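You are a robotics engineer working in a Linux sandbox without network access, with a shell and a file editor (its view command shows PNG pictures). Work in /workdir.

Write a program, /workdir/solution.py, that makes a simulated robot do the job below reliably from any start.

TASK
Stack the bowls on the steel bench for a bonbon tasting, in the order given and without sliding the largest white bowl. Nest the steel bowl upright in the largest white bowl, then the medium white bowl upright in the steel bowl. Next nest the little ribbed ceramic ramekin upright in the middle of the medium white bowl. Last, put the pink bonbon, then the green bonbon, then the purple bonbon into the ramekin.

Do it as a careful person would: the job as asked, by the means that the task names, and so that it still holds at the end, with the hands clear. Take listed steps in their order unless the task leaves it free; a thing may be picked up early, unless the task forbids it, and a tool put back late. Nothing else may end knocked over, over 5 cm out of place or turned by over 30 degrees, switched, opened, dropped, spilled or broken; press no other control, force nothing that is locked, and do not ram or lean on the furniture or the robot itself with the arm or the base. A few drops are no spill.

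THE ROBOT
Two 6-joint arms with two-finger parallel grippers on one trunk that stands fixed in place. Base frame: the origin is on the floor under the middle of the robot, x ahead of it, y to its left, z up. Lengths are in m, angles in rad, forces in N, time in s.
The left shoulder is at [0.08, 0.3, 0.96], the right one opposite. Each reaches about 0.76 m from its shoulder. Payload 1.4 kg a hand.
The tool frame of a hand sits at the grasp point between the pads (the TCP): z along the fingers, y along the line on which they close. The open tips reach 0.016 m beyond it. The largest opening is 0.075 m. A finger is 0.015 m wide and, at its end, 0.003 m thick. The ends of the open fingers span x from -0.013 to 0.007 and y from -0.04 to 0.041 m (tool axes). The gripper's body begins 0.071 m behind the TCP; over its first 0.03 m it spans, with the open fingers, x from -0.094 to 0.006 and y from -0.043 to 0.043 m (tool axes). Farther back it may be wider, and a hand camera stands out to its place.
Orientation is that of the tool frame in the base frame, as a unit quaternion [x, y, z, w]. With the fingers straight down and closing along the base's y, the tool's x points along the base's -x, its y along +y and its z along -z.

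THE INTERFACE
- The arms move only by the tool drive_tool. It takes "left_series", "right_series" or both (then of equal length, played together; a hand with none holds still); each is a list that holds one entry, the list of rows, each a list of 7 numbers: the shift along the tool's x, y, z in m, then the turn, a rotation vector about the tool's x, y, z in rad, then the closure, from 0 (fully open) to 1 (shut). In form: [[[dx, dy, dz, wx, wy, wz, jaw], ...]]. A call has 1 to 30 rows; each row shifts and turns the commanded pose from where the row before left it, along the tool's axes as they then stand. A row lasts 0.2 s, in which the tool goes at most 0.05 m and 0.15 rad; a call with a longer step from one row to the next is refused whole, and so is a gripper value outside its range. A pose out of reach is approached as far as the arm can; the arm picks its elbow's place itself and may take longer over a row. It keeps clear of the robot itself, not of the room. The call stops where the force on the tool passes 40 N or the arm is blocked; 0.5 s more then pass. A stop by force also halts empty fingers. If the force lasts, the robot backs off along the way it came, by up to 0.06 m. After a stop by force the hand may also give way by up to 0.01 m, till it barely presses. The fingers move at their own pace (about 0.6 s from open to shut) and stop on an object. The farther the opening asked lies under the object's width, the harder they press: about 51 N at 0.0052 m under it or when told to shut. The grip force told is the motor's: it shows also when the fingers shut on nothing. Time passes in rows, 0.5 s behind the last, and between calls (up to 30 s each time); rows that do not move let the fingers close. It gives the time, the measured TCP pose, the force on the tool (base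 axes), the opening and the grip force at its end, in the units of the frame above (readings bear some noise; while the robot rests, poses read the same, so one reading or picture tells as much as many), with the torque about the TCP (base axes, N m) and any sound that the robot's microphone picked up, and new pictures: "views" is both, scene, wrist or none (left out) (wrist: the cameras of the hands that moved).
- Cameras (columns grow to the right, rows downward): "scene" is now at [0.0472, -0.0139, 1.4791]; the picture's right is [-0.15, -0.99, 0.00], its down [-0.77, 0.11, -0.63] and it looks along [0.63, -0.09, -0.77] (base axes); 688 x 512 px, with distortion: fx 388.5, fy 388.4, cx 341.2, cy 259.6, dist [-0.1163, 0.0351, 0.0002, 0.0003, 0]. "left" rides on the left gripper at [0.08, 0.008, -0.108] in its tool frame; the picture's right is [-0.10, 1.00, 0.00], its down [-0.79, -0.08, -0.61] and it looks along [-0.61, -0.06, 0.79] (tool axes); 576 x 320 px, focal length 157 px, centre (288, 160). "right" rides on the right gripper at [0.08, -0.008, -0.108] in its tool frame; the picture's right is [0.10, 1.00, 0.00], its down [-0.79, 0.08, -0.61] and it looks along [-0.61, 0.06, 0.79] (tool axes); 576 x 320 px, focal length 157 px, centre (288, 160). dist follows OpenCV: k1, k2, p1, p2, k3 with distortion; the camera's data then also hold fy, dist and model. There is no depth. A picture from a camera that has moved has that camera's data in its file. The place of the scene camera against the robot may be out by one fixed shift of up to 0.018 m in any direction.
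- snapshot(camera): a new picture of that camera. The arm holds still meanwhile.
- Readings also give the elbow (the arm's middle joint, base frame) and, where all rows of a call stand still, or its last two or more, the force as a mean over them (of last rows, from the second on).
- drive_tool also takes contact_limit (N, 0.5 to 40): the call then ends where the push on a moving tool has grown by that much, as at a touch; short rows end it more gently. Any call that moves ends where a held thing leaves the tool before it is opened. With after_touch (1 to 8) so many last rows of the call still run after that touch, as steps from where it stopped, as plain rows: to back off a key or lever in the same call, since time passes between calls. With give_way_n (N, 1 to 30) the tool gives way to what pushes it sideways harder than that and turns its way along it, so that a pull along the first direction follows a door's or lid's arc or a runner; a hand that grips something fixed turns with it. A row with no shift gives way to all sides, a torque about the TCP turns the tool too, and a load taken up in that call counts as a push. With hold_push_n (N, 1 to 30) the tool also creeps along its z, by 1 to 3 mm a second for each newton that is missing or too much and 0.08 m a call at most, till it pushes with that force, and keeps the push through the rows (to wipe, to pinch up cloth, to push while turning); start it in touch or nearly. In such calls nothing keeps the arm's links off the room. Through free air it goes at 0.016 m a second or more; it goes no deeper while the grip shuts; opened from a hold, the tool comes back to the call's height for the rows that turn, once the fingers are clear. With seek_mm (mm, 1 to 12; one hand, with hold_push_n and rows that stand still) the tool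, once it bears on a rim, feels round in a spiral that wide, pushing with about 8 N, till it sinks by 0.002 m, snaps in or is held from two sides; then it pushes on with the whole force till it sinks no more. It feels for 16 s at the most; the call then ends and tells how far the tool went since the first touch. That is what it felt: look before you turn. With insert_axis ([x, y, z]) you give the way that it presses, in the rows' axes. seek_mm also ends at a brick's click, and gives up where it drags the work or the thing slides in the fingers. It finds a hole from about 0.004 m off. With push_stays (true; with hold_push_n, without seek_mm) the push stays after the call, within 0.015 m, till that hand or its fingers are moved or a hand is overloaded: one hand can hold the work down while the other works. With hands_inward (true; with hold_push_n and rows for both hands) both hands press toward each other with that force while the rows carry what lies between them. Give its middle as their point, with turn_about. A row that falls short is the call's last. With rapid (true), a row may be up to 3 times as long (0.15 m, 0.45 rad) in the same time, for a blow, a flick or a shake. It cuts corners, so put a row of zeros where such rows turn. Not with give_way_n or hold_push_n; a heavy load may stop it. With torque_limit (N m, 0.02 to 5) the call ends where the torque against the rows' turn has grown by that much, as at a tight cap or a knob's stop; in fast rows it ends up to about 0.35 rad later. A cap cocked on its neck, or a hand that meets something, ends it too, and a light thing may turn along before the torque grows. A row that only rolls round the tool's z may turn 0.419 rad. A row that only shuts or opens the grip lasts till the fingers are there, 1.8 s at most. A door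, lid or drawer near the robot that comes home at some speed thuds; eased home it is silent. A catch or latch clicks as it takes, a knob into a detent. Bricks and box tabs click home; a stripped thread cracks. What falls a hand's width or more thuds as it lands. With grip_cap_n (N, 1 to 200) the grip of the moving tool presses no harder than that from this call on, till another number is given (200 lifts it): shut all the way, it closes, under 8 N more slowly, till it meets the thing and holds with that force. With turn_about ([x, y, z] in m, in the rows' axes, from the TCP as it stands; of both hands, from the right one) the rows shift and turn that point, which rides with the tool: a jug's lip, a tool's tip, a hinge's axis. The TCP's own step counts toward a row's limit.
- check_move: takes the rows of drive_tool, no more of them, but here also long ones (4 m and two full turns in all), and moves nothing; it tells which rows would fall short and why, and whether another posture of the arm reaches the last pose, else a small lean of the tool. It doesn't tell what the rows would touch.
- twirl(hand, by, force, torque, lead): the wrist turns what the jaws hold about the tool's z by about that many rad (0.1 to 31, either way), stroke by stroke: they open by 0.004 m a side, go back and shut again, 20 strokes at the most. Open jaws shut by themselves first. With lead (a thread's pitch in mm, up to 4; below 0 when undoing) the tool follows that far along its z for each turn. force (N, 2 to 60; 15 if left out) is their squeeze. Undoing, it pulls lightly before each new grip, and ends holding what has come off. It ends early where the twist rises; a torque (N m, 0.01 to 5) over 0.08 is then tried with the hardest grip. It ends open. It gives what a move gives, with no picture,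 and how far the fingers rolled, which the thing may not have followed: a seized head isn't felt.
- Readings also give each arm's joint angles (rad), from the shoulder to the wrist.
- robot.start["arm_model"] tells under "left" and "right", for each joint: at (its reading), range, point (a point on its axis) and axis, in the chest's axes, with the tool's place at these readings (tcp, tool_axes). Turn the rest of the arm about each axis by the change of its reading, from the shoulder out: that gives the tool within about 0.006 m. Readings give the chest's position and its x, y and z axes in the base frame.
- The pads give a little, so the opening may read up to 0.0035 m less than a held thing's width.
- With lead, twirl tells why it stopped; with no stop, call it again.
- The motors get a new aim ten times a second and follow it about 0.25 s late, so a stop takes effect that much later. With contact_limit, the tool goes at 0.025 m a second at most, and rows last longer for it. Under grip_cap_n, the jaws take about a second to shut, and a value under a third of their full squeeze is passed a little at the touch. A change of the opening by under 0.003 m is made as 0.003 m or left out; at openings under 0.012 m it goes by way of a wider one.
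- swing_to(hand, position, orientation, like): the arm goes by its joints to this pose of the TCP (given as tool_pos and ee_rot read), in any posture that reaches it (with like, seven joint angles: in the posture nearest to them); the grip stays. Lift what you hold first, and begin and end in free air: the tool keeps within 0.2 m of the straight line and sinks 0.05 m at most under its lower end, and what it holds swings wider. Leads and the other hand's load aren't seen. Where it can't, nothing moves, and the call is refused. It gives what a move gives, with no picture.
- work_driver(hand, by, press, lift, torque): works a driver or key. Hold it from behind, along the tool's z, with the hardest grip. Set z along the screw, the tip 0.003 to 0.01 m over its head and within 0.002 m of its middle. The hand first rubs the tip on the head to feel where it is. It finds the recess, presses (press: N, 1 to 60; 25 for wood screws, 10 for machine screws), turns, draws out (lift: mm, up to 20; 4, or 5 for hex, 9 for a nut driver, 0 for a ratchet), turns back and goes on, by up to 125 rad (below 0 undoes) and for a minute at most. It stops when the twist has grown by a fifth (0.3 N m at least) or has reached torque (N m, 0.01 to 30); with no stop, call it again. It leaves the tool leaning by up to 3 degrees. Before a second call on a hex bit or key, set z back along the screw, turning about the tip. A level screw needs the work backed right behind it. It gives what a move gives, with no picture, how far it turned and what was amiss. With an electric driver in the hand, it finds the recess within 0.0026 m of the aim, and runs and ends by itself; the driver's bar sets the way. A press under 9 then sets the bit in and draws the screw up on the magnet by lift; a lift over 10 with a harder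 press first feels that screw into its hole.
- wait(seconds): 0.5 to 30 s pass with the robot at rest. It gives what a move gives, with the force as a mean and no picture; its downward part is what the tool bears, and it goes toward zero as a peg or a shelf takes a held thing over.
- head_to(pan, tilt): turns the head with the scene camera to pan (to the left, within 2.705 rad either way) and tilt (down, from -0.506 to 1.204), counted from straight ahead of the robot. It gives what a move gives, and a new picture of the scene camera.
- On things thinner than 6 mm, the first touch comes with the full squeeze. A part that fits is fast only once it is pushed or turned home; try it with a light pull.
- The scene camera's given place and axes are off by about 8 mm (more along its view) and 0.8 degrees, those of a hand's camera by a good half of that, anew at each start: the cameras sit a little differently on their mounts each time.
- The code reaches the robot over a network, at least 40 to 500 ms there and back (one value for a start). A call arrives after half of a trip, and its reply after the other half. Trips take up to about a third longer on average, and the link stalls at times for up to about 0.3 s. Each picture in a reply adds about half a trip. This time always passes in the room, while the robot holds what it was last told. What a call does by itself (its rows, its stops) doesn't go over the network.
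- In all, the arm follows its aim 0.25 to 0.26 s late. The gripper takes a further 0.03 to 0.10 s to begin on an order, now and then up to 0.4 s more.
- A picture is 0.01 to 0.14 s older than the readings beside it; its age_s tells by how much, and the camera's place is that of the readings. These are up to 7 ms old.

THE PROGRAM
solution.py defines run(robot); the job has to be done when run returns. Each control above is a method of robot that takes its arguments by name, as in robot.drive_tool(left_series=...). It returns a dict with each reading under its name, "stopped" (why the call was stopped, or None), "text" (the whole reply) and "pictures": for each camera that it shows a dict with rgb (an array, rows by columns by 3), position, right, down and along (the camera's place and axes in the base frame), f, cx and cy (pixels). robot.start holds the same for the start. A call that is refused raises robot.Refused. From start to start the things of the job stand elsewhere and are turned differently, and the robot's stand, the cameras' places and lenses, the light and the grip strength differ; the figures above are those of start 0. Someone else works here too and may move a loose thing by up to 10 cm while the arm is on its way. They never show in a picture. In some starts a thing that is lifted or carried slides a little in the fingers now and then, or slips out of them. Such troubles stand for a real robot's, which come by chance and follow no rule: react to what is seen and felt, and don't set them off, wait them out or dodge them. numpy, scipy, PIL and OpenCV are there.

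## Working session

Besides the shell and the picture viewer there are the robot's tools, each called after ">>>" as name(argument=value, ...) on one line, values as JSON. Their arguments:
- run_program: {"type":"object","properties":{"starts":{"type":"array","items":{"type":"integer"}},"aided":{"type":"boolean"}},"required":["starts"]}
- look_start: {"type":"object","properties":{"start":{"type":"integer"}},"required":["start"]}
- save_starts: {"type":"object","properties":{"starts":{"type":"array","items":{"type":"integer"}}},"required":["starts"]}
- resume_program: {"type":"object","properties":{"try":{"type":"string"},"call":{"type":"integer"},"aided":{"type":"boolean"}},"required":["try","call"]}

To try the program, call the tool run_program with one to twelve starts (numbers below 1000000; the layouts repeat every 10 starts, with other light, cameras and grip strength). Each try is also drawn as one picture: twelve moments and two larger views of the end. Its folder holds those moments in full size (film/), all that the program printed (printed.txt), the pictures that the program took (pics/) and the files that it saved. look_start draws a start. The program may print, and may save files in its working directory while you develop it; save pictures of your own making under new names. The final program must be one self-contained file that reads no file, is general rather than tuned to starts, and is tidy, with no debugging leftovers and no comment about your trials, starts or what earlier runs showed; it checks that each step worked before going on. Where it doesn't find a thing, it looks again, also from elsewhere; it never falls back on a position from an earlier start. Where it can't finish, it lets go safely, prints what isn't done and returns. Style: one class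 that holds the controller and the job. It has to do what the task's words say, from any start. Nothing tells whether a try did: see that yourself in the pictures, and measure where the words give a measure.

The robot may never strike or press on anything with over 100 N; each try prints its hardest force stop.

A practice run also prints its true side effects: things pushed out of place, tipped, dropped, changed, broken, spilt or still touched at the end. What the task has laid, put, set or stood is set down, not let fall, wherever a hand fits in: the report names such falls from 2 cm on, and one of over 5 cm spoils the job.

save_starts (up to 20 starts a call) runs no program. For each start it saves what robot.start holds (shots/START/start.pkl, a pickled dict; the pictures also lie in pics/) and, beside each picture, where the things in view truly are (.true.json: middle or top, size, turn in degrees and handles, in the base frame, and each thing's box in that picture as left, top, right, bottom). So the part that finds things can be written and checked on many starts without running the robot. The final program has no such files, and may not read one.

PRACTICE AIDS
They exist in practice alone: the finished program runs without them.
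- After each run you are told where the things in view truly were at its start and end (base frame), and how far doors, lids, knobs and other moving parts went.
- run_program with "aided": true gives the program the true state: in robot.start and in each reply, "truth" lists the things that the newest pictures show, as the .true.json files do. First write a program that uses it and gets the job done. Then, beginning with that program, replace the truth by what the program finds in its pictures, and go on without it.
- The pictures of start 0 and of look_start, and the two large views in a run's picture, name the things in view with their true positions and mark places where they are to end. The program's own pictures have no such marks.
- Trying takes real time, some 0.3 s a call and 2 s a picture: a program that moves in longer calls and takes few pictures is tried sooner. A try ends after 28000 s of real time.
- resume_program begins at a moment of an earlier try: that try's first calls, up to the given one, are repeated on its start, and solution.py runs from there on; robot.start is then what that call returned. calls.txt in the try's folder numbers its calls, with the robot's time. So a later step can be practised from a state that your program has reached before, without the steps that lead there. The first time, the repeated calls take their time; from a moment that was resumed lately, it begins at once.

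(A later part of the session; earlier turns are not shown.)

```bash
cd /workdir/dev; cat src/c_act.py
```

```text
    def snapshot(self, camera):
        picture = self.robot.snapshot(camera=camera)['pictures'][camera]
        if camera in SIDE:
            return make_view(camera + ' camera', picture)
        self.frames[camera].before = camera_pose(picture)
        return make_view(camera, picture)

    def turn_head(self, pan):
        """Turns the head; most of the scene camera's error goes along with it."""
        if pan != self.head:
            self.head = pan
            self.robot.head_to(pan=pan, tilt=0.75)
            self.read(self.robot.wait(seconds=0.5))
            self.doubt('scene', 0.002, 0.002)

    def survey(self):
        """Looks for all that is not known: straight ahead, then with the head turned, then with the hands' cameras.
        A bonbon that was let go in the ramekin and shows nowhere lies hidden behind its near wall."""
        for pan in 0, 0.4, -0.4:
            if pan == 0 or self.missing():
                self.turn_head(pan)
                self.find_missing([self.snapshot('scene')])
        self.turn_head(0)
        for hand, side in SIDE.items():
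            if self.missing() and not any(map(self.held, SIDE)):
                self.travel(hand, pointing([0.52, 0.3 * side, 1.1], -0.5 * side, 0.7))
                self.find_missing([self.snapshot('scene'), self.snapshot(hand)])
                self.park(hand)
        for name in self.missing(self.laid) if RAMEKIN in self.frames else ():
            print(f'The {name} was let go in the {RAMEKIN} and shows nowhere else.')
            self.nest(name, RAMEKIN, -0.022 * X, 0.004)

    def look(self, hand, needed=None):
        """Updates all from the scene camera and this hand's camera, and checks that nothing has left its place."""
        before = self.known()
        verdicts = self.update([self.snapshot('scene'), self.snapshot(hand)], [hand] * (not self.arms[hand].calibrated))
        if needed in self.frames and not verdicts[needed].cameras and not self.carried(needed):
            self.forget(needed)
        if self.missing(before):
            raise RuntimeError(f"Not seen where expected: {', '.join(self.missing(before))}.")
        return verdicts

    # Moving.

    def joints_for(self, hand, poses):
        """The joint readings at which the hand truly has these poses."""
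        error = self.state[self.slot[hand]]
        return arm_joints(hand, poses @ inverse(rigid(error[:3], error[3:]))) - self.state[self.slot[hand + ' joints']]

    def slack(self, hand, poses):
        """How far the joints stay from the ends of their ranges."""
        q = self.joints_for(hand, poses)
        return np.minimum(q - LIMITS[:, 0], LIMITS[:, 1] - q).min(-1)

    def in_hand(self, hand):
        """The pose of what a hand holds, in the hand's axes."""
        return inverse(self.pose(hand)) @ self.pose(self.held(hand))

    def leaned(self, hand, pose):
        """The pose, with the hand leaned out no more than it takes to reach it; what it holds keeps its place."""
        held = self.held(hand)
        pivot = pose @ self.in_hand(hand) @ rigid(shift=SHAPES[held].height / 2 * Z) if held else pose
        turns = along(np.cross(outward(hand, pose[:3, 3]), Z), np.radians(np.arange(0, 45, 0.5)))
        options = turned(pose, turns, pivot[:3, 3])
        return options[np.argmax(np.minimum(self.slack(hand, options), 0))]

    def swing(self, hand, q):
        """Sends the arm to these joint angles outright, after which its commanded pose is known."""
        pose = self.arms[hand].command = arm_frames(hand, q)[-1]
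        self.read(self.robot.swing_to(hand=hand, position=pose[:3, 3].tolist(), like=np.insert(q, 2, 0).tolist(),
                                      orientation=Rotation.from_matrix(pose[:3, :3]).as_quat().tolist()))

    def send(self, hand, poses, **options):
        """Leads the commanded pose through these poses, one row each."""
        arm, rows = self.arms[hand], []
        for pose in poses:
            for part in between(arm.command, pose, 0.045):
                turn, shift = difference(arm.command, part)
                rows.append([*shift.tolist(), *turn.tolist(), arm.closure])
                arm.command = part
        for first in range(0, len(rows), 30):
            reply = self.robot.drive_tool(views='none', **{hand + '_series': [rows[first:first + 30]]}, **options)
            self.read(reply)
            trouble = reply['stopped'] or next((key for key in reply if 'out of reach' in key), None)
            if trouble:
                self.swing(hand, np.clip(arm.q + arm.bias, *LIMITS.T))
                raise RuntimeError(f'The {hand} arm stopped: {trouble}')

    def drive(self, hand, goals, pace):
        """Moves through these joint readings. The command leads each moving joint by its dead band, and every joint
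        by its bias, which is learnt from where the joints come to rest."""
        arm = self.arms[hand]
        start, sense, commands = arm.q, np.zeros(6), []
        for goal in goals:
            turn, shift = difference(arm_frames(hand, start)[-1], arm_frames(hand, goal)[-1])
            length = max(np.linalg.norm(shift), np.linalg.norm(turn) / 4, np.abs(goal - start).max() / 6)
            sense = np.where(np.abs(goal - start) > 0.0015, np.sign(goal - start), sense)
            commands += list(np.linspace(start, goal, int(length / pace) + 2)[1:] + arm.bias + DEAD_BAND * sense)
            start = goal
        arm.parked = False
        self.send(hand, arm_frames(hand, np.array(commands + commands[-1:]))[-1])
        arm.bias = arm.bias + 0.5 * (goals[-1] - arm.q)

    def follow(self, hand, poses, pace, corrections):
        """Takes the hand through these true poses, then corrects what is left of the error. The shoulder has the
        widest dead band, so the elbow and the wrist make up for its small errors."""
        arm = self.arms[hand]
        goals = [np.clip(self.joints_for(hand, self.leaned(hand, pose)), *LIMITS.T) for pose in poses]
        self.drive(hand, goals, pace)
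        for _ in range(corrections):
            turn, shift = difference(*arm_frames(hand, np.array([arm.q, goals[-1]]))[-1])
            if np.linalg.norm(shift) < 0.0015 and np.linalg.norm(turn) < 0.018:
                break
            self.drive(hand, [goals[-1] + np.clip((arm.q - goals[-1])[1], -0.005, 0.005) * STRETCH], pace)

    def move(self, hand, pose, corrections, pace=0.01):
        self.follow(hand, between(self.pose(hand), pose), pace, corrections)

    def travel(self, hand, goal, come_down=True):
        """Goes up, across and down to the goal, just high enough to clear all that is or may be on the bench."""
        start, body = self.pose(hand), hand_points(hand, self.arms[hand].opening)
        relief = np.maximum(self.relief(0.012), BENCH + max([0] + [SHAPES[name].height for name in self.missing()]))
        if self.held(hand):
            body = np.vstack([body, apply(self.in_hand(hand), skin(SHAPES[self.held(hand)]))])
        lowest = max(start[2, 3], goal[2, 3])
        for height in lowest + np.arange(0, 0.25, 0.008):
            first, last = (raised(pose, height - pose[2, 3]) for pose in (start, goal))
            across = np.array([self.leaned(hand, pose) for pose in between(first, last)])
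            if clearing_rise(across, body, relief).max() < -0.012:
                break
        down = between(last, goal) if come_down else []
        self.follow(hand, [*between(start, first), *across, *down], 0.025, 0)

    def set_jaws(self, hand, opening, force=200):
        arm = self.arms[hand]
        arm.closure = float(np.clip(1 - opening / WIDEST, 0, 1))
        self.send(hand, [arm.command], grip_cap_n=force)

    def let_go(self, hand, opening):
        """Lets the arm go slack, so that a load settles on what is under it and the hand does not spring up, and
        opens the fingers."""
        arm = self.arms[hand]
        arm.bias = np.zeros(6)
        self.send(hand, [arm_frames(hand, arm.q)[-1]] * 2)
        self.set_jaws(hand, opening)

    def park(self, hand):
        if not self.arms[hand].parked:
            self.travel(hand, parking_pose(hand))
            self.arms[hand].parked = True

    def clear_view(self):
        """Brings both hands from in front of the bench to the sides."""
        up = [[0, 0, -0.04, 0, 0, 0, 0]] * 2
        self.read(self.robot.drive_tool(left_series=[up], right_series=[up], views='none'))
        for hand, arm in self.arms.items():
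            self.swing(hand, arm_joints(hand, parking_pose(hand)))
            arm.parked = True

    def calibrate(self, hand):
        """Finds where a hand and its camera truly are by a look at the bowls and at its own fingers."""
        self.park(OTHER[hand])
        self.set_jaws(hand, WIDEST)
        for distance, height in (0.2, 0.18), (0.26, 0.16), (0.15, 0.21):
            away = outward(hand, self.place_of(LARGE))
            position = self.place_of(LARGE) - distance * away + height * Z
            self.travel(hand, pointing(position, np.arctan2(away[1], away[0]), 0.6))
            if hand + ' camera' in self.look(hand)[LARGE].cameras:
                self.arms[hand].calibrated = True
                return
        raise RuntimeError(f"The {hand} hand's camera does not find the {LARGE}.")

    # Planning.

    def relief(self, margin):
        """A height map of the bench in cells of a mm, with all things that are in no hand widened by the margin."""
        heights = np.zeros(MAP_SIZE, np.float32)
        things = [(SHAPES[name], self.pose(name)) for name in self.known() if not self.carried(name)]
        for thing, pose in things + [(SHAPES[PINK], rigid(shift=place)) for place in self.strays]:
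            top = top_heights(thing, margin)
            dx, dy = np.mgrid[-len(top):len(top) + 1, -len(top):len(top) + 1]
            own = top[np.minimum(np.rint(np.hypot(dx, dy)).astype(int), len(top) - 1)]
            own += pose[2, 3] - BENCH + (pose[2, 0] * dx + pose[2, 1] * dy) * MM
            row, column = cell(apply(pose, Z[None] * thing.height)[0])
            cells = np.clip(row + dx, 0, MAP_SIZE[0] - 1), np.clip(column + dy, 0, MAP_SIZE[1] - 1)
            heights[cells] = np.maximum(heights[cells], own)
        return heights + BENCH

    def strain(self, hand, poses):
        """A cost for poses near the arm's limits or with the wrist in the scene camera's way."""
        slack = self.slack(hand, poses)
        eye, tips, wrist = self.place_of('scene'), poses[..., :3, 3], apply(poses, -TCP[None])[..., 0, :]
        aside = np.linalg.norm(np.cross(wrist - eye, unit(tips - eye)), axis=-1)
        return np.where(slack > 0, 0.15 / (np.abs(slack) + 0.1), np.inf) + np.maximum(1 - aside / 0.12, 0)

    def rate_takes(self, hand, name, pose, grips):
        """For each grip its best heading on the thing at this pose: the costs and the grips so turned."""
        options = rigid(along(Z, circle(72))) @ grips[:, None]
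        poses = pose @ options
        cost = self.strain(hand, poses)
        able, body = np.isfinite(cost), hand_points(hand, SHAPES[name].gape)
        tight, loose = (np.maximum(clearing_rise(poses[able], body, self.relief(margin)), 0) for margin in MARGINS)
        cost[able] += np.where(tight > 0.004, np.inf, tight / MM) + np.minimum(loose / 0.01, 3)
        best = np.arange(len(grips)), cost.argmin(1)
        return cost[best], options[best]

    def slots(self, name, target):
        """Offsets from the seat at which a thing may be set down, with their costs. A bowl may go a little aside to
        leave the outer finger more room. The bonbons lie side by side, the first two at the ramekin's far side."""
        if not isinstance(target, str):
            return ZERO[None], np.zeros(1)
        if name in BOWLS:
            return np.vstack([ZERO, ring(SHAPES[name].play, 0, circle(8))]), np.r_[0, [0.5] * 8]
        seat, offsets = self.seat(target), np.mgrid[-7:8, -7:8, :1].reshape(3, -1).T * 0.003
        offsets = offsets[np.linalg.norm(offsets, axis=1) < 0.023]
        cost = np.zeros(len(offsets))
        for other in set(self.contents(target)) - {name}:
            cost += np.maximum(0.034 - np.linalg.norm((seat + offsets - self.place_of(other))[:, :2], axis=1), 0) / 0.0015
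        if name != BONBONS[-1]:
            away = outward(min(SIDE, key=lambda hand: span(hand, seat)), seat)
            cost += np.hypot(offsets @ away - 0.015, np.abs(offsets @ np.cross(Z, away)) - 0.017) / 0.002
        best = np.argsort(cost)[:40]
        return offsets[best], cost[best] - cost.min()

    def rate_lays(self, hand, name, target, grips):
        """For each grip the best way to set the thing down: the costs and its poses at release, seen from the seat."""
        thing, seat = SHAPES[name], self.seat(target)
        offsets, offset_cost = self.slots(name, target)
        tilts = np.radians([-16, -8, 0, 3, 6, 10, 16, 24] if name in BOWLS else [-14, -7, 0, 7, 14])
        drop = thing.foot * np.abs(np.sin(tilts))
        releases = rigid(along(np.cross(outward(hand, seat), Z), tilts), offsets[:, None] + along(Z, drop))
        releases = releases[:, :, None] @ rigid(along(Z, circle(60)))
        base_cost = offset_cost[:, None, None] + np.abs(tilts[:, None]) * (12 if name in BOWLS else 4)
        base_cost, drop = (np.broadcast_to(part, releases.shape[:3]).ravel() for part in (base_cost, drop[:, None]))
        releases = releases.reshape(-1, 4, 4)
        tight, loose = (self.relief(margin) for margin in MARGINS)
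        costs, best = np.full(len(grips), np.inf), np.zeros_like(grips)
        for i, grip in enumerate(grips):
            body = hand_points(hand, thing.pinch + RELEASE)
            if name in BONBONS:
                body = np.vstack([body, apply(inverse(grip), skin(thing) * [0.8, 0.8, 1])])
            poses = rigid(shift=seat) @ releases @ grip
            able = np.flatnonzero(self.slack(hand, poses) > 0)
            if len(able):
                rise = np.maximum(clearing_rise(poses[able], body, tight), 0)
                poses = raised(poses[able], rise)
                cost = base_cost[able] + ((rise + drop[able]) / 0.007) ** 2 + self.strain(hand, poses)
                cost += np.clip(clearing_rise(poses, body, loose) / 0.008, 0, 2)
                cost[rise + drop[able] > (0.02 if name in BOWLS and isinstance(target, str) else 0.04)] = np.inf
                choice = cost.argmin()
                costs[i], best[i] = cost[choice], raised(releases[able[choice]], rise[choice])
        return costs, best

    def free_spot(self, name, hands):
        """A free place on the bench, among the places where things have stood, that these hands reach best."""
        grid = np.stack(np.meshgrid(np.arange(0.4, 0.8, 0.01), np.arange(-0.6, 0.6, 0.01), [BENCH]), -1).reshape(-1, 3)
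        bench = cv2.convexHull(np.array(self.footprints, np.float32)[:, :2].copy())
        room = np.array([cv2.pointPolygonTest(bench, tuple(point[:2]), True) for point in grid]) - SHAPES[name].foot
        gap = self.gap_around(grid, name)
        for place in self.strays:
            gap = np.minimum(gap, np.linalg.norm(grid - place, axis=1) - SHAPES[name].radius - 0.015)
        cost = np.maximum(np.max([span(hand, grid) for hand in hands], axis=0), 0.56)
        cost += 2 * np.maximum(0.045 - gap, 0) + np.maximum(0.03 - room, 0) / 2
        cost += 100 * (np.maximum(0.012 - gap, 0) + np.maximum(0.005 - room, 0))
        return grid[cost.argmin()]

    def plan(self, name):
        """The hand, the grip and the goal for the next move of a thing. Where the hand that can take it reaches the
        target badly, the goal is a spot on the bench from which the other hand takes it on."""
        grips, target, spot = grips_on(SHAPES[name]), STEPS[name], self.free_spot(name, SIDE)
        takes = {hand: self.rate_takes(hand, name, self.pose(name), grips) for hand in SIDE}
        lays = {hand: self.rate_lays(hand, name, target, grips)[0] for hand in SIDE}
        ways = [(takes[hand][0] + lays[hand], hand, target) for hand in SIDE]
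        for hand in SIDE if name not in self.passed_on and self.gap_around(spot, name) > 0.01 else ():
            onward = (self.rate_takes(OTHER[hand], name, rigid(shift=spot), grips)[0] + lays[OTHER[hand]]).min()
            ways.append((takes[hand][0] + self.rate_lays(hand, name, spot, grips)[0] + onward + 3, hand, spot))
        cost, hand, goal = min(ways, key=lambda way: way[0].min())
        if not np.isfinite(cost.min()):
            self.forget(name)
            raise RuntimeError(f'No grip reaches the {name}.')
        return hand, takes[hand][1][cost.argmin()], goal

    # The job.

    def grips(self, hand, name):
        """Whether the shut fingers stand apart by about this thing's width."""
        pinch = SHAPES[name].pinch
        return (0.0011 if name in BOWLS else pinch / 2) < self.arms[hand].opening < pinch + 0.008

    def check_grip(self, hand, name):
        if not self.grips(hand, name):
            raise RuntimeError(f'The {hand} hand does not hold the {name}.')

    def sag(self, hand):
        """How much the joints give under the weight of the thing in the hand."""
        middle = self.in_hand(hand)[None, :3, 3]
        slope = derivative(lambda q: apply(arm_frames(hand, q)[-1], middle)[..., 0, 2], self.arms[hand].q)[1]
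        return SOFTNESS * slope * SHAPES[self.held(hand)].weight

    def take(self, hand, name, grip):
        """Picks a thing up, and checks that it has come along."""
        arm = self.arms[hand]
        self.set_jaws(hand, SHAPES[name].gape)
        self.travel(hand, backed_off(self.pose(name) @ grip, 0.07))
        self.look(hand, name)
        self.move(hand, backed_off(self.pose(name) @ grip, 0.03), 1, 0.015)
        self.look(hand, name)
        for _ in range(3):
            self.move(hand, self.pose(name) @ grip, 3)
            self.look(hand, name)
            miss = difference(self.pose(name) @ grip, self.pose(hand))[1]
            if np.linalg.norm(miss * [1, 0.5, 1]) < 0.0025:
                break
        if np.linalg.norm(miss) > 0.008:
            raise RuntimeError(f'The {hand} hand does not get down to the {name}.')
        self.handled.add(name)
        self.laid.discard(name)
        self.set_jaws(hand, 0, 200 if name in BOWLS else 4)
        self.check_grip(hand, name)
        self.attach(name, hand, np.eye(4), rigid(shift=miss[1] * Y) @ inverse(self.pose(hand)) @ self.pose(name))
        self.doubt(name, 0.05 * (name in BOWLS), 0.003)
        arm.bias = arm.bias + self.sag(hand)
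        self.move(hand, raised(self.pose(hand), 0.035), 1)
        self.check_grip(hand, name)
        self.look(hand)

    def release_pose(self, hand, target):
        """The pose, seen from the seat, at which to let go of the thing as it is held; None if there is none."""
        cost, releases = self.rate_lays(hand, self.held(hand), target, inverse(self.in_hand(hand))[None])
        return releases[0] if np.isfinite(cost[0]) else None

    def lay(self, hand, target):
        """Sets the thing in the hand down in a bowl or on the bench, draws back, and checks that it is there."""
        arm, name = self.arms[hand], self.held(hand)

        def goal(height):
            self.check_grip(hand, name)
            if release is None:
                raise RuntimeError(f'The {name} cannot be set down there as it is held.')
            return raised(rigid(shift=self.seat(target)) @ release @ inverse(self.in_hand(hand)), height)

        release = self.release_pose(hand, target)
        self.travel(hand, goal(0), come_down=False)
        for most in 1, 0.04, 0.014:
            height = min(most, self.pose(hand)[2, 3] - goal(0)[2, 3])
            if most < 1:
                self.move(hand, goal(height), 2)
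            self.look(hand)
            if most > 0.02:
                release = self.release_pose(hand, target)
                self.move(hand, goal(height), 1)
        self.move(hand, goal(0.0015), 2, 0.005)
        self.check_grip(hand, name)
        self.let_go(hand, max(SHAPES[name].pinch, arm.opening) + RELEASE)
        if isinstance(target, str):
            self.nest(name, target, self.place_of(name) - self.place_of(target), 0.004)
            self.laid |= {name} & set(BONBONS)
        else:
            self.stand(name, self.place_of(name), 0.005)
        self.move(hand, backed_off(self.pose(hand), 0.06 if name in BOWLS else 0.09), 0)
        self.look(hand, name)

    def is_done(self, name):
        """Whether a thing is in its bowl and, if it is a bowl that is still empty, upright and in the middle."""
        if name not in self.contents(STEPS[name]):
            return False
        offset = np.linalg.norm((self.place_of(name) - self.place_of(STEPS[name]))[:2])
        return name in BONBONS or bool(self.contents(name)) or offset < 0.013 and self.pose(name)[2, 2] > np.cos(0.16)

    def steps_left(self):
        return [name for name in STEPS if not self.is_done(name)]

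    def put_down(self, hand):
        self.lay(hand, self.free_spot(self.held(hand), [hand]))

    def advance(self, name):
        """Moves a thing once: into its bowl, or to where the other hand can go on with it. A thing that is still in
        a hand goes on to its bowl if it can, and else back on the bench."""
        target = STEPS[name]
        for hand in filter(self.held, SIDE):
            direct = self.held(hand) == name and target in self.frames and self.release_pose(hand, target) is not None
            return self.lay(hand, target) if direct else self.put_down(hand)
        if self.missing([name, target]):
            raise RuntimeError(f"Not found: {', '.join(self.missing([name, target]))}.")
        hand, grip, goal = self.plan(name)
        while not self.arms[hand].calibrated:
            self.calibrate(hand)
            hand, grip, goal = self.plan(name)
        self.park(OTHER[hand])
        self.take(hand, name, grip)
        self.lay(hand, goal)
        if goal is not target:
            self.passed_on.add(name)

    def withdraw(self):
        """Draws back and parks each hand that does not hold a thing; what a hand has lost is forgotten."""
        for hand, arm in self.arms.items():
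            if self.held(hand) and not self.grips(hand, self.held(hand)):
                self.forget(self.held(hand))
            if not arm.parked and not self.held(hand):
                if arm.closure == 1:
                    self.let_go(hand, arm.opening + 2 * RELEASE)
                self.move(hand, backed_off(self.pose(hand), 0.04), 0)
                self.park(hand)

    def attempt(self, action):
        """Runs an action and tells whether it went through."""
        try:
            action()
        except (RuntimeError, self.robot.Refused) as setback:
            print(setback)
            return False
        return True

    def go_on(self):
        """Looks the bench over with the hands clear, then works through the steps that are left."""
        self.withdraw()
        self.survey()
        self.checked = not self.steps_left()
        while self.steps_left() and self.tries[self.steps_left()[0]] < TRIES:
            name = self.steps_left()[0]
            self.tries[name] += 3 if self.missing([name, STEPS[name]]) else 1
            self.advance(name)

    def let_all_go(self):
        self.withdraw()
        for hand in filter(self.held, SIDE):
            self.put_down(hand)
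        self.withdraw()

    def work(self):
        self.clear_view()
        for _ in range(20):
            if self.attempt(self.go_on) and (self.checked or self.steps_left()):
                break
        for _ in range(4):
            if self.attempt(self.let_all_go):
                break
        for name in self.steps_left():
            print(f'Not done: the {name} is not in the {STEPS[name]}.')


def run(robot):
    BowlStacker(robot).work()
```

```bash
cd /workdir/dev; cat src/d_dev.py; echo ------; cat lib.py; echo ------; cat show.py; echo -----; cat t_plan.py; echo -----; cat t_survey.py; echo ----; cat crop.py; echo ----; cat crop2.py; ls /workdir /workdir/*/ | head -80
```

```text
# ---- development logging ----
import pickle, time, traceback
np.set_printoptions(precision=1, suppress=True, linewidth=220, floatmode='fixed')
_make_view = make_view
def make_view(camera, picture):
    v = _make_view(camera, picture); v.picture = picture; return v
def tname(o):
    n = o['name']
    if n == 'mixing bowl': return LARGE if max(o['size']) > .19 else STEEL
    if o['centre'][0] > .78 and 'bonbon' in n: return None
    return {'weighing bowl': MEDIUM, 'ramekin': RAMEKIN, 'heart bonbon': PINK, 'pointed bonbon': GREEN, 'domed bonbon': PURPLE}.get(n)
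class Proxy:
    def __init__(s, robot):
        s.r = robot; s.start = robot.start; s.Refused = robot.Refused; s.log = []; s.truth = {}; s.last = robot.start
    def __getattr__(s, name):
        def call(**kw):
            r = getattr(s.r, name)(**kw)
            s.log.append((name, kw, {k: v for k, v in r.items() if k != 'pictures'}))
            if 'time' in r and 'left_tool_pos' in r: s.last = r
            if r.get('truth'): s.truth.update({tname(o): o for o in r['truth']})
            if r.get('stopped') or any('sound' in k or 'heard' in k for k in r): print('   !!', len(s.log), name, r.get('stopped'), {k: v for k, v in r.items() if 'sound' in k or 'heard' in k})
            return r
        return call
class Dev(BowlStacker):
    nfit = 0; tag = ''
    def say(s, *a): print(f'[{len(s.robot.log):3d} {s.robot.last["time"]:5.0f}s]', *a, flush=True)
    def refine(s, pairs, state):
        r = super().refine(pairs, state); s.sups = getattr(s, 'sups', []) + [{(m.name, m.view.camera): m.support for m in r[2]}]; return r
    def recover(s):
        s.say('RECOVER'); return super().recover()
    def fit(s, views, names):
        d = {k: v for k, v in s.__dict__.items() if k != 'robot'}
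        pickle.dump((d, [(v.camera, v.picture) for v in views], list(names), s.robot.truth, s.tag), open(f'fit{s.nfit:03d}.pkl', 'wb'))
        s.sups = []; r = super().fit(views, names)
        out = ''
        for n in names:
            a = [next((f'{u[n, v.camera] * 100:.0f}' + ('' if u is s.sups[-1] else 'x') for u in s.sups[::-1] if (n, v.camera) in u), '-') for v in views]
            if set(a) != {'-'}: out += f' {n[:3]} ' + '/'.join(a) + (' GONE' if n in r[1] else '')
        T = s.robot.truth
        if LARGE in T and LARGE in s.frames:
            mid = lambda n: apply(s.pose(n), Z[None] * SHAPES[n].height / 2)[0]
            off = mid(LARGE) - T[LARGE]['centre']
            if s.tag in T and s.tag in s.frames:
                out += f' | {s.tag[:3]} err {(mid(s.tag) - T[s.tag]["centre"] - off) * 1e3} tilt {np.degrees(np.arccos(min(s.pose(s.tag)[2, 2], 1))):.0f}/{T[s.tag]["tilt"]} rel {(np.array(T[s.tag]["centre"]) - T[LARGE]["centre"]) * 1e3} lar {np.array(T[LARGE]["centre"][:2]) * 1e3}'
        s.say(f'  fit{s.nfit}' + out); s.nfit += 1
        return r
    def follow(s, hand, poses, pace=0.02, corrections=0, learn=True):
        n = len(s.robot.log); super().follow(hand, poses, pace, corrections, learn)
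        want = s.leaned(hand, poses[-1]); got = s.pose(hand)
        s.say(f'    move {hand[0]} to {want[:3, 3] * 1e3} miss {(got[:3, 3] - want[:3, 3]) * 1e3} {np.degrees(np.linalg.norm(difference(want, got)[0])):.1f}deg lean {np.degrees(np.linalg.norm(difference(want, poses[-1])[0])):.0f} calls {len(s.robot.log) - n} bias {(s.arms[hand].bias * 1e3).round().astype(int)}')
    def set_jaws(s, hand, opening, force=200):
        super().set_jaws(hand, opening, force); s.say(f'    jaws {hand[0]} {opening * 1e3:.1f} -> {s.arms[hand].opening * 1e3:.1f} F {s.robot.last[hand + "_gripper_force"]}')
    def take(s, hand, name, grip):
        s.tag = name; s.say('TAKE', hand, name, 'pitch %.0f' % np.degrees(np.arccos(-grip[2, 2]))); return super().take(hand, name, grip)
    def lay(s, hand, name, target):
        s.tag = name; s.say('LAY', hand, name, target); return super().lay(hand, name, target)
    def rate_lays(s, hand, name, target, grips):
        r = super().rate_lays(hand, name, target, grips)
        if len(grips) == 1: s.say(f'  release cost {r[0][0]:.1f} at {r[1][0][:3, 3] * 1e3} tilt {np.degrees(np.arccos(min(r[1][0][2, 2], 1))):.0f}')
        return r
def run(robot):
    p = Proxy(robot); b = Dev(p); t0 = time.time()
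    try: b.work()
    except Exception: print(traceback.format_exc()[-900:])
    print('real', round(time.time() - t0), 'cpu', round(time.process_time()))
    pickle.dump(p.log, open('log.pkl', 'wb'))
------
import os;os.environ['OMP_NUM_THREADS']='1';os.environ['OPENBLAS_NUM_THREADS']='1'
import pickle,json,glob,time,sys
exec(open('/workdir/dev/src/a_head.py').read()+open('/workdir/dev/src/b_see.py').read()+open('/workdir/dev/src/c_act.py').read())
np.set_printoptions(precision=2,suppress=True,linewidth=200)
def rundir(r): return glob.glob(f'/workdir/runs/{int(r):03d}_*')[0]
def load(r,i):
    d,pics,names,truth,tag=pickle.load(open(f'{rundir(r)}/fit{int(i):03d}.pkl','rb'))
    b=BowlStacker.__new__(BowlStacker);b.__dict__.update(d);views=[]
    for c,p in pics:
        v=make_view(c,p);v.picture=p;views.append(v)
    return b,views,names,truth,tag
def draw(b,v,names,k=2,balls=False,state=None):
    state=b.state if state is None else state
    im=cv2.resize(v.picture['rgb'][...,::-1].copy(),None,fx=k,fy=k,interpolation=cv2.INTER_CUBIC)
    P=lambda p:tuple(np.rint(np.clip((p+.5)*k-.5,-1e4,1e4)).astype(int).tolist())
    if balls:
        B=b.robot_balls(state);L=apply(inverse(b.pose(v.camera,state)),B[:,:3])
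        for l,r in zip(L,B[:,3]):
            if l[2]>.05 and r>.012: cv2.circle(im,P(to_pixels(v,l)),int(r/l[2]*v.focal[0]*k),(255,200,0),1)
    for c in b.contours([(v,n) for n in names],state):
        for p,h in zip(c.pixels,edge_distance(v,c.pixels,c.normals)<1.2): cv2.circle(im,P(p),1,(0,255,0) if h else (0,0,255),-1)
    for n in set(names)&set(BONBONS):
        if apply(inverse(b.pose(v.camera,state))@b.pose(n,state),ZERO[None])[0,2]>.03:
            H=cv2.convexHull(b.project(v,n,skin(SHAPES[n]),state).astype(np.float32))[:,0];cv2.polylines(im,[np.array([P(p) for p in H])],True,(0,255,255),1)
    return im
def pair(b,views,names,balls=False,state=None):
    ims=[draw(b,v,names,2,balls and v.camera=='scene',state) for v in views]
    c=to_pixels(views[0],apply(inverse(b.pose('scene')),np.array([[.62,0,.93]])))[0]*2
    y=int(np.clip(c[1]-320,0,ims[0].shape[0]-640));x=int(np.clip(c[0]-450,0,ims[0].shape[1]-900))
    out=[ims[0][y:y+640,x:x+900]]+[i[::-1,::-1][:,126:1026] for i in ims[1:]]
    return np.hstack(out+[out[0]*0]*(2-len(out)))
------
from lib import *
rows=[]
for i in sys.argv[2:]:
    b,views,names,truth,tag=load(sys.argv[1],i.rstrip('bp'))
    if 'p' not in i: print(i,b.fit(views,names))
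    rows.append(pair(b,views,[n for n in names if n in b.frames or n in SIDE],'b' in i))
cv2.imwrite('/tmp/a.png',np.vstack(rows))
-----
import os;os.environ['OMP_NUM_THREADS']='1';os.environ['OPENBLAS_NUM_THREADS']='1'
import pickle,json,glob,time,sys
exec(open('src/a_head.py').read()+open('src/b_see.py').read()+open('src/c_act.py').read())
np.set_printoptions(precision=3,suppress=True,linewidth=200)
def tname(o):
    n=o['name']
    if n=='mixing bowl': return LARGE if o['size'][0]>.19 else STEEL
    if o['centre'][0]>.77 and 'bonbon' in n: return None
    return {'weighing bowl':MEDIUM,'ramekin':RAMEKIN,'heart bonbon':PINK,'pointed bonbon':GREEN,'domed bonbon':PURPLE}.get(n)
def layout(i):
    T={}
    for j in range(i%10,40,10):
        for f in glob.glob(f'../shots/{j}/pics/*.true.json'):
            for o in json.load(open(f))['things']:
                if tname(o): T.setdefault(tname(o),o['centre'])
    return T
if __name__=='__main__':
  for i in map(int,sys.argv[1:]):
    s=pickle.load(open(f'../shots/{i}/start.pkl','rb'));T=layout(i)
    b=BowlStacker(SimpleNamespace(start=s));print('LAYOUT',i,{k[:3]:tuple(v[:2]) for k,v in T.items()})
    for n in T: b.stand(n,*T[n][:2])
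    feet = [b.place_of(name) + ring(SHAPES[name].foot, 0, circle(12)) for name in b.known()]
    b.known_bench = cv2.convexHull(np.vstack(feet)[:, :2].astype(np.float32))
    for n,tg in STEPS:
        if n not in T: b.attach(n,tg,rigid(shift=SHAPES[n].seat*Z));continue
        while b.frames[n].parent!=tg:
            t=time.time()
            try: h,g,goal=b.plan(n,tg)
            except Setback as e: print(e);b.attach(n,tg,rigid(shift=SHAPES[n].seat*Z));break
            P=b.pose(n)@g;ct=b.rate_takes(h,n,g[None])[0][0];b.attach(n,h,np.eye(4));c,r=b.rate_lays(h,n,goal,g[None]);r=r[0];Q=rigid(shift=b.seat(n,goal))@r@g
            pit=lambda P:np.degrees(np.arccos(-P[2,2]))
            print(f' {n[:6]:6} {h:5} {goal if not isinstance(goal,str) else ""} take c{ct:.1f} pitch {pit(P):.0f} q{b.joints_for(h,P)[[2,4,5]].round(2)} | lay c{c[0]:.1f} pitch {pit(Q):.0f} tilt {np.degrees(np.arccos(min(r[2,2],1))):.0f} off {(r[:3,3]*1e3).round(0)} q{b.joints_for(h,Q)[[2,4,5]].round(2)} {time.time()-t:.1f}s')
            if isinstance(goal,str): b.attach(n,tg,rigid(shift=r[:3,3]*[1,1,0]+SHAPES[n].seat*Z))
            else: b.stand(n,*goal[:2]);b.passed.add(n)
-----
import os;os.environ['OMP_NUM_THREADS']='1';os.environ['OPENBLAS_NUM_THREADS']='1'
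import pickle,json,glob,time,sys
exec(open('src/a_head.py').read()+open('src/b_see.py').read())
np.set_printoptions(precision=3,suppress=True,linewidth=200)
def tname(o):
    n=o['name']
    if n=='mixing bowl': return LARGE if o['size'][0]>.19 else STEEL
    if o['centre'][0]>.77 and 'bonbon' in n: return None
    return {'weighing bowl':MEDIUM,'ramekin':RAMEKIN,'heart bonbon':PINK,'pointed bonbon':GREEN,'domed bonbon':PURPLE}.get(n)
if __name__=='__main__':
  for i in range(int(sys.argv[1]),int(sys.argv[2])):
    s=pickle.load(open(f'../shots/{i}/start.pkl','rb'));T={tname(o):o for o in json.load(open(glob.glob(f'../shots/{i}/pics/*scene*.true.json')[0]))['things']}
    b=BowlStacker(SimpleNamespace(start=s));t=time.time();v=make_view('scene',s['pictures']['scene'])
    for n in BOWLS: b.find_bowl(v,n)
    for n in BONBONS: b.find_bonbon(v,n)
    st,cv,sup=b.refine([v],b.known(),b.search([v],b.known()));b.state=st
    out=f'{i:2d} {time.time()-t:.1f}s g{v.grain:.2f}'
    for n in SHAPES:
        out+=f' | {n[:3]} '+(('%4.0f %4.0f'%tuple((b.place_of(n)[:2]-T[n]['centre'][:2])*1e3) if n in T else '   ?    ?')+' %.2f'%sup.get(n,-1) if n in b.frames else '   --- missing')
    print(out)
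----
from lib import *
# crop.py RUNDIR-substring FIT...  : magnified crops round the stack
def load2(d,i):
    dd,pics,names,truth,tag=pickle.load(open(f'{d}/fit{int(i):03d}.pkl','rb'))
    b=BowlStacker.__new__(BowlStacker);b.__dict__.update(dd);views=[]
    for c,p in pics:
        v=make_view(c,p);v.picture=p;views.append(v)
    return b,views,names,truth,tag
if __name__=='__main__':
  rows=[]
  for a in sys.argv[1:]:
    d,i=a.split(':');d=glob.glob(f'/workdir/runs/*{d}')[0]
    b,views,names,truth,tag=load2(d,i)
    row=[]
    for v in views:
        k=6 if v.camera=='scene' else 3
        im=draw(b,v,[n for n in names if n in b.frames and n in BONBONS],k)
        c=b.project(v,LARGE,np.array([[0,0,.05]]),b.state)[0]*k
        im=cv2.copyMakeBorder(im,400,400,400,400,0);x,y=(np.clip(c,0,v.size*k)+400).astype(int)
        im=im[y-180:y+180,x-210:x+210]
        row.append(im if v.camera=='scene' else im[::-1,::-1])
    rows+=row
  rows+=[rows[0]*0]*(-len(rows)%4)
  cv2.imwrite('/tmp/a.png',np.vstack([np.hstack(rows[i:i+4]) for i in range(0,len(rows),4)]))
----
from crop import *
# crop2.py RUN:FIT... crops round the tagged thing, with the fingers' model
rows=[]
for a in sys.argv[1:]:
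    d,i=a.split(':');d=glob.glob(f'/workdir/runs/*{d}')[0]
    b,views,names,truth,tag=load2(d,i)
    for v in views:
        k=7 if v.camera=='scene' else 4
        im=draw(b,v,[n for n in names if n in b.frames and (n in BONBONS or n==tag)]+[h for h in SIDE if v.camera.startswith(h)],k)
        c=b.project(v,tag,np.array([[0,0,SHAPES[tag].height]]),b.state)[0]*k
        im=cv2.copyMakeBorder(im,400,400,400,400,0);x,y=(np.clip(c,0,v.size*k)+400).astype(int)
        im=im[y-180:y+180,x-210:x+210]
        im=(255*(im/255)**.7).astype(np.uint8)
        rows.append(im if v.camera=='scene' else im[::-1,::-1])
rows+=[rows[0]*0]*(-len(rows)%4)
cv2.imwrite('/tmp/a.png',np.vstack([np.hstack(rows[i:i+4]) for i in range(0,len(rows),4)]))
/workdir:
dev
pics
runs
shots
solution.py
start0

/workdir/dev/:
an1.py
an2.py
build.sh
chk.py
col.py
crop.py
crop2.py
fing.py
fric.py
kin.py
lib.py
prof.py
prof2.py
prof3.py
prof4.py
res4.pkl
rim.py
show.py
slog.py
src
src_v1
study.py
t_plan.py
t_survey.py
vis.py

/workdir/pics/:

/workdir/runs/:
002_start0
003_start3
004_start3
006_start3
007_start0
007_start3
008_start3
009_start3

/workdir/shots/:
0
1
10
11
12
13
14
15
16
17
18
19
2
20
21
22
23
24
25
26
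27
28
29
3
30
31
32
33
34
35
36
37
```

View /workdir/start0/pics/000_scene.png

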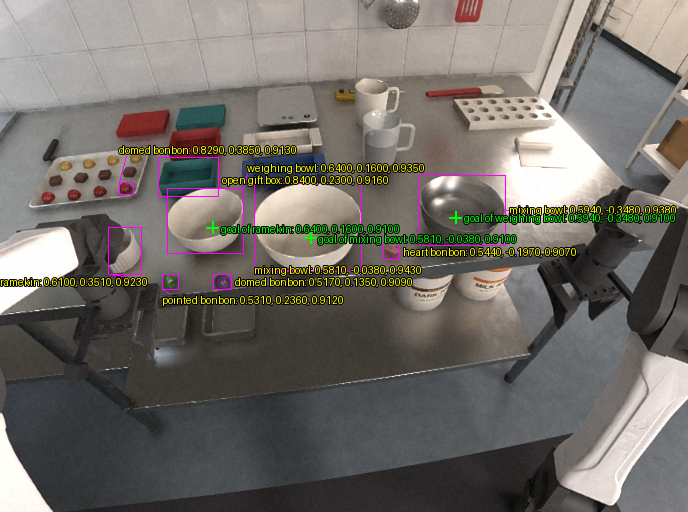

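```bash
cd /workdir; ls runs/007_start0 | grep -v fit | head -20; ls runs/007_start0 | grep -c fit; tail -60 runs/007_start0/printed.txt | cut -c1-220
```

```text
calls.txt
film
film.png
log.pkl
pics
printed.txt
solution.py
172
[444   829s]   fit121 lar 99 ste 86 med 85 ram 91 pin 100 gre 0x GONE pur 0x GONE | pur err [ 7.8  3.5 -9.0] tilt 1/71 rel [  4.0 -28.0   3.0] lar [581.0 -38.0]
Not found: green bonbon.
[444   829s] RECOVER
[446   833s]   fit122 lar 96 ste 86 med 82 ram 91 pin 100
[446   833s]   fit123 lar 96 ste 86 med 82 ram 91 pin 100 gre 0x GONE pur 0x GONE | pur err [ 8.3  3.8 -9.0] tilt 1/71 rel [  4.0 -28.0   3.0] lar [581.0 -38.0]
[446   833s]   fit124 lar 96 ste 86 med 82 ram 91 pin 100 gre 0x GONE pur 0x GONE | pur err [ 8.3  3.8 -9.0] tilt 1/71 rel [  4.0 -28.0   3.0] lar [581.0 -38.0]
[449   837s]   fit125 lar 96 ste 85 med 86 ram 89 pin 100
[449   837s]   fit126 lar 96 ste 85 med 86 ram 89 pin 100 gre 0x pur 0x GONE | pur err [ 7.8  3.7 -9.0] tilt 1/71 rel [  4.0 -28.0   3.0] lar [581.0 -38.0]
[449   837s]   fit127 lar 96 ste 86 med 86 ram 89 pin 100 gre 0x pur 0x GONE | pur err [ 7.8  3.7 -9.0] tilt 1/71 rel [  4.0 -28.0   3.0] lar [581.0 -38.0]
[452   843s]   fit128 lar 97 ste 84 med 79 ram 86 pin 100 gre 100
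[452   843s]   fit129 lar 97 ste 84 med 79 ram 86 pin 100 gre 100 pur 0x GONE | pur err [ 9.3  4.4 -9.1] tilt 1/71 rel [  4.0 -28.0   3.0] lar [581.0 -38.0]
[452   843s]   fit130 lar 97 ste 84 med 79 ram 86 pin 100 gre 100 pur 0x GONE | pur err [ 9.3  4.4 -9.1] tilt 1/71 rel [  4.0 -28.0   3.0] lar [581.0 -38.0]
[455   848s]   fit131 lar 96 ste 88 med 82 ram 91 pin 100 gre 100
[455   848s]   fit132 lar 96 ste 88 med 82 ram 91 pin 100 gre 100 pur 0x GONE | pur err [ 7.6  3.6 -9.0] tilt 1/71 rel [  4.0 -28.0   3.0] lar [581.0 -38.0]
[455   848s]   fit133 lar 96 ste 88 med 82 ram 91 pin 100 gre 100 pur 0x GONE | pur err [ 7.6  3.6 -9.0] tilt 1/71 rel [  4.0 -28.0   3.0] lar [581.0 -38.0]
Not found: purple bonbon.
[455   848s] RECOVER
[457   850s]   fit134 lar 98 ste 88 med 83 ram 93 pin 100 gre 100
[457   850s]   fit135 lar 98 ste 88 med 83 ram 93 pin 100 gre 100 pur 0x GONE | pur err [ 8.2  3.9 -9.0] tilt 1/71 rel [  4.0 -28.0   3.0] lar [581.0 -38.0]
[457   850s]   fit136 lar 98 ste 88 med 83 ram 93 pin 100 gre 100 pur 0x GONE | pur err [ 8.2  3.9 -9.0] tilt 1/71 rel [  4.0 -28.0   3.0] lar [581.0 -38.0]
[460   855s]   fit137 lar 99 ste 85 med 89 ram 89 pin 100 gre 0x
[460   855s]   fit138 lar 99 ste 86 med 89 ram 89 pin 100 gre 0x pur 100 | pur err [14.2  0.8 -8.0] tilt 1/71 rel [  4.0 -28.0   3.0] lar [581.0 -38.0]
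[463   860s]   fit139 lar 97 ste 87 med 80 ram 95 pin 100 gre 100 pur 100 | pur err [14.3  1.0 -8.0] tilt 1/71 rel [  4.0 -28.0   3.0] lar [581.0 -38.0]
[463   860s]   fit140 lar 97 ste 87 med 80 ram 95 pin 100 gre 100 pur 100 | pur err [14.3  1.0 -8.0] tilt 1/71 rel [  4.0 -28.0   3.0] lar [581.0 -38.0]
[466   865s]   fit141 lar 98 ste 88 med 83 ram 91 pin 100 gre 0x pur 0x GONE | pur err [14.1  0.8 -8.0] tilt 1/71 rel [  4.0 -28.0   3.0] lar [581.0 -38.0]
[466   865s]   fit142 lar 98 ste 88 med 83 ram 91 pin 100 gre 0x pur 0x GONE | pur err [14.1  0.8 -8.0] tilt 1/71 rel [  4.0 -28.0   3.0] lar [581.0 -38.0]
[466   865s]   fit143 lar 98 ste 88 med 83 ram 91 pin 100 gre 0x pur 0x GONE | pur err [ 9.5  4.4 -9.1] tilt 1/71 rel [  4.0 -28.0   3.0] lar [581.0 -38.0]
[466   865s]   fit144 lar 98 ste 88 med 83 ram 91 pin 100 gre 0x pur 0x GONE | pur err [ 9.5  4.4 -9.1] tilt 1/71 rel [  4.0 -28.0   3.0] lar [581.0 -38.0]
Not found: purple bonbon.
[466   865s] RECOVER
[468   868s]   fit145 lar 97 ste 89 med 82 ram 91 pin 100 gre 0x
[468   868s]   fit146 lar 97 ste 89 med 82 ram 91 pin 100 gre 0x pur 0x GONE | pur err [ 8.4  3.8 -9.0] tilt 1/71 rel [  4.0 -28.0   3.0] lar [581.0 -38.0]
[468   868s]   fit147 lar 97 ste 89 med 82 ram 91 pin 100 gre 0x pur 0x GONE | pur err [ 8.4  3.8 -9.0] tilt 1/71 rel [  4.0 -28.0   3.0] lar [581.0 -38.0]
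[471   873s]   fit148 lar 96 ste 81 med 83 ram 86 pin 100 gre 0x
[471   873s]   fit149 lar 96 ste 82 med 83 ram 86 pin 100 gre 0x pur 0x GONE | pur err [ 7.6  3.4 -9.0] tilt 1/71 rel [  4.0 -28.0   3.0] lar [581.0 -38.0]
[471   873s]   fit150 lar 96 ste 82 med 83 ram 86 pin 100 gre 0x pur 0x GONE | pur err [ 7.6  3.5 -9.0] tilt 1/71 rel [  4.0 -28.0   3.0] lar [581.0 -38.0]
[474   879s]   fit151 lar 98 ste 87 med 83 ram 86 pin 100 gre 100
[474   879s]   fit152 lar 98 ste 87 med 81 ram 86 pin 100 gre 100 pur 100 | pur err [ 8.8  4.2 -9.0] tilt 1/71 rel [  4.0 -28.0   3.0] lar [581.0 -38.0]
[477   883s]   fit153 lar 97 ste 89 med 86 ram 89 pin 100 gre 100 pur 0x GONE | pur err [ 8.8  4.0 -9.0] tilt 1/71 rel [  4.0 -28.0   3.0] lar [581.0 -38.0]
[477   883s]   fit154 lar 97 ste 89 med 88 ram 89 pin 100 gre 100 pur 0x GONE | pur err [ 8.8  4.0 -9.0] tilt 1/71 rel [  4.0 -28.0   3.0] lar [581.0 -38.0]
[477   883s]   fit155 lar 97 ste 89 med 88 ram 89 pin 100 gre 100 pur 0x GONE | pur err [ 8.5  3.8 -9.0] tilt 1/71 rel [  4.0 -28.0   3.0] lar [581.0 -38.0]
[477   883s]   fit156 lar 97 ste 89 med 88 ram 89 pin 100 gre 100 pur 0x GONE | pur err [ 8.5  3.8 -9.0] tilt 1/71 rel [  4.0 -28.0   3.0] lar [581.0 -38.0]
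Not found: purple bonbon.
[477   883s] RECOVER
[479   887s]   fit157 lar 98 ste 86 med 88 ram 89 pin 100 gre 0x GONE
[479   887s]   fit158 lar 98 ste 86 med 88 ram 89 pin 100 gre 0x GONE
[479   887s]   fit159 lar 98 ste 86 med 88 ram 89 pin 100 gre 0x GONE pur 0x GONE | pur err [ 9.3  4.2 -9.1] tilt 1/71 rel [  4.0 -28.0   3.0] lar [581.0 -38.0]
[479   887s]   fit160 lar 98 ste 86 med 88 ram 89 pin 100 gre 0x GONE pur 0x GONE | pur err [ 9.3  4.2 -9.1] tilt 1/71 rel [  4.0 -28.0   3.0] lar [581.0 -38.0]
[482   892s]   fit161 lar 97 ste 86 med 89 ram 86 pin 100
[482   892s]   fit162 lar 97 ste 85 med 89 ram 86 pin 100 gre 0x GONE pur 0x GONE | pur err [ 7.7  3.6 -9.0] tilt 1/71 rel [  4.0 -28.0   3.0] lar [581.0 -38.0]
[482   892s]   fit163 lar 97 ste 85 med 89 ram 86 pin 100 gre 0x GONE pur 0x GONE | pur err [ 7.7  3.6 -9.0] tilt 1/71 rel [  4.0 -28.0   3.0] lar [581.0 -38.0]
[485   897s]   fit164 lar 96 ste 87 med 84 ram 91 pin 100
[485   897s]   fit165 lar 96 ste 87 med 84 ram 91 pin 100 gre 0x pur 0x GONE | pur err [ 9.7  4.4 -9.1] tilt 1/71 rel [  4.0 -28.0   3.0] lar [581.0 -38.0]
[485   897s]   fit166 lar 96 ste 87 med 84 ram 91 pin 100 gre 0x pur 0x GONE | pur err [ 9.7  4.4 -9.1] tilt 1/71 rel [  4.0 -28.0   3.0] lar [581.0 -38.0]
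[488   902s]   fit167 lar 100 ste 88 med 85 ram 89 pin 100 gre 0x GONE
[488   902s]   fit168 lar 100 ste 88 med 82 ram 89 pin 100 gre 0x GONE
[488   902s]   fit169 lar 100 ste 88 med 82 ram 89 pin 100 gre 0x pur 100 | pur err [ 8.0  3.6 -9.0] tilt 1/71 rel [  4.0 -28.0   3.0] lar [581.0 -38.0]
[490   905s]   fit170 lar 97 ste 86 med 82 ram 93 pin 100 gre 0x pur 100 | pur err [ 8.0  3.6 -9.0] tilt 1/71 rel [  4.0 -28.0   3.0] lar [581.0 -38.0]
[490   905s]   fit171 lar 97 ste 88 med 82 ram 93 pin 100 gre 0x pur 100 | pur err [ 8.0  3.6 -9.0] tilt 1/71 rel [  4.0 -28.0   3.0] lar [581.0 -38.0]
real 2455 cpu 96
```

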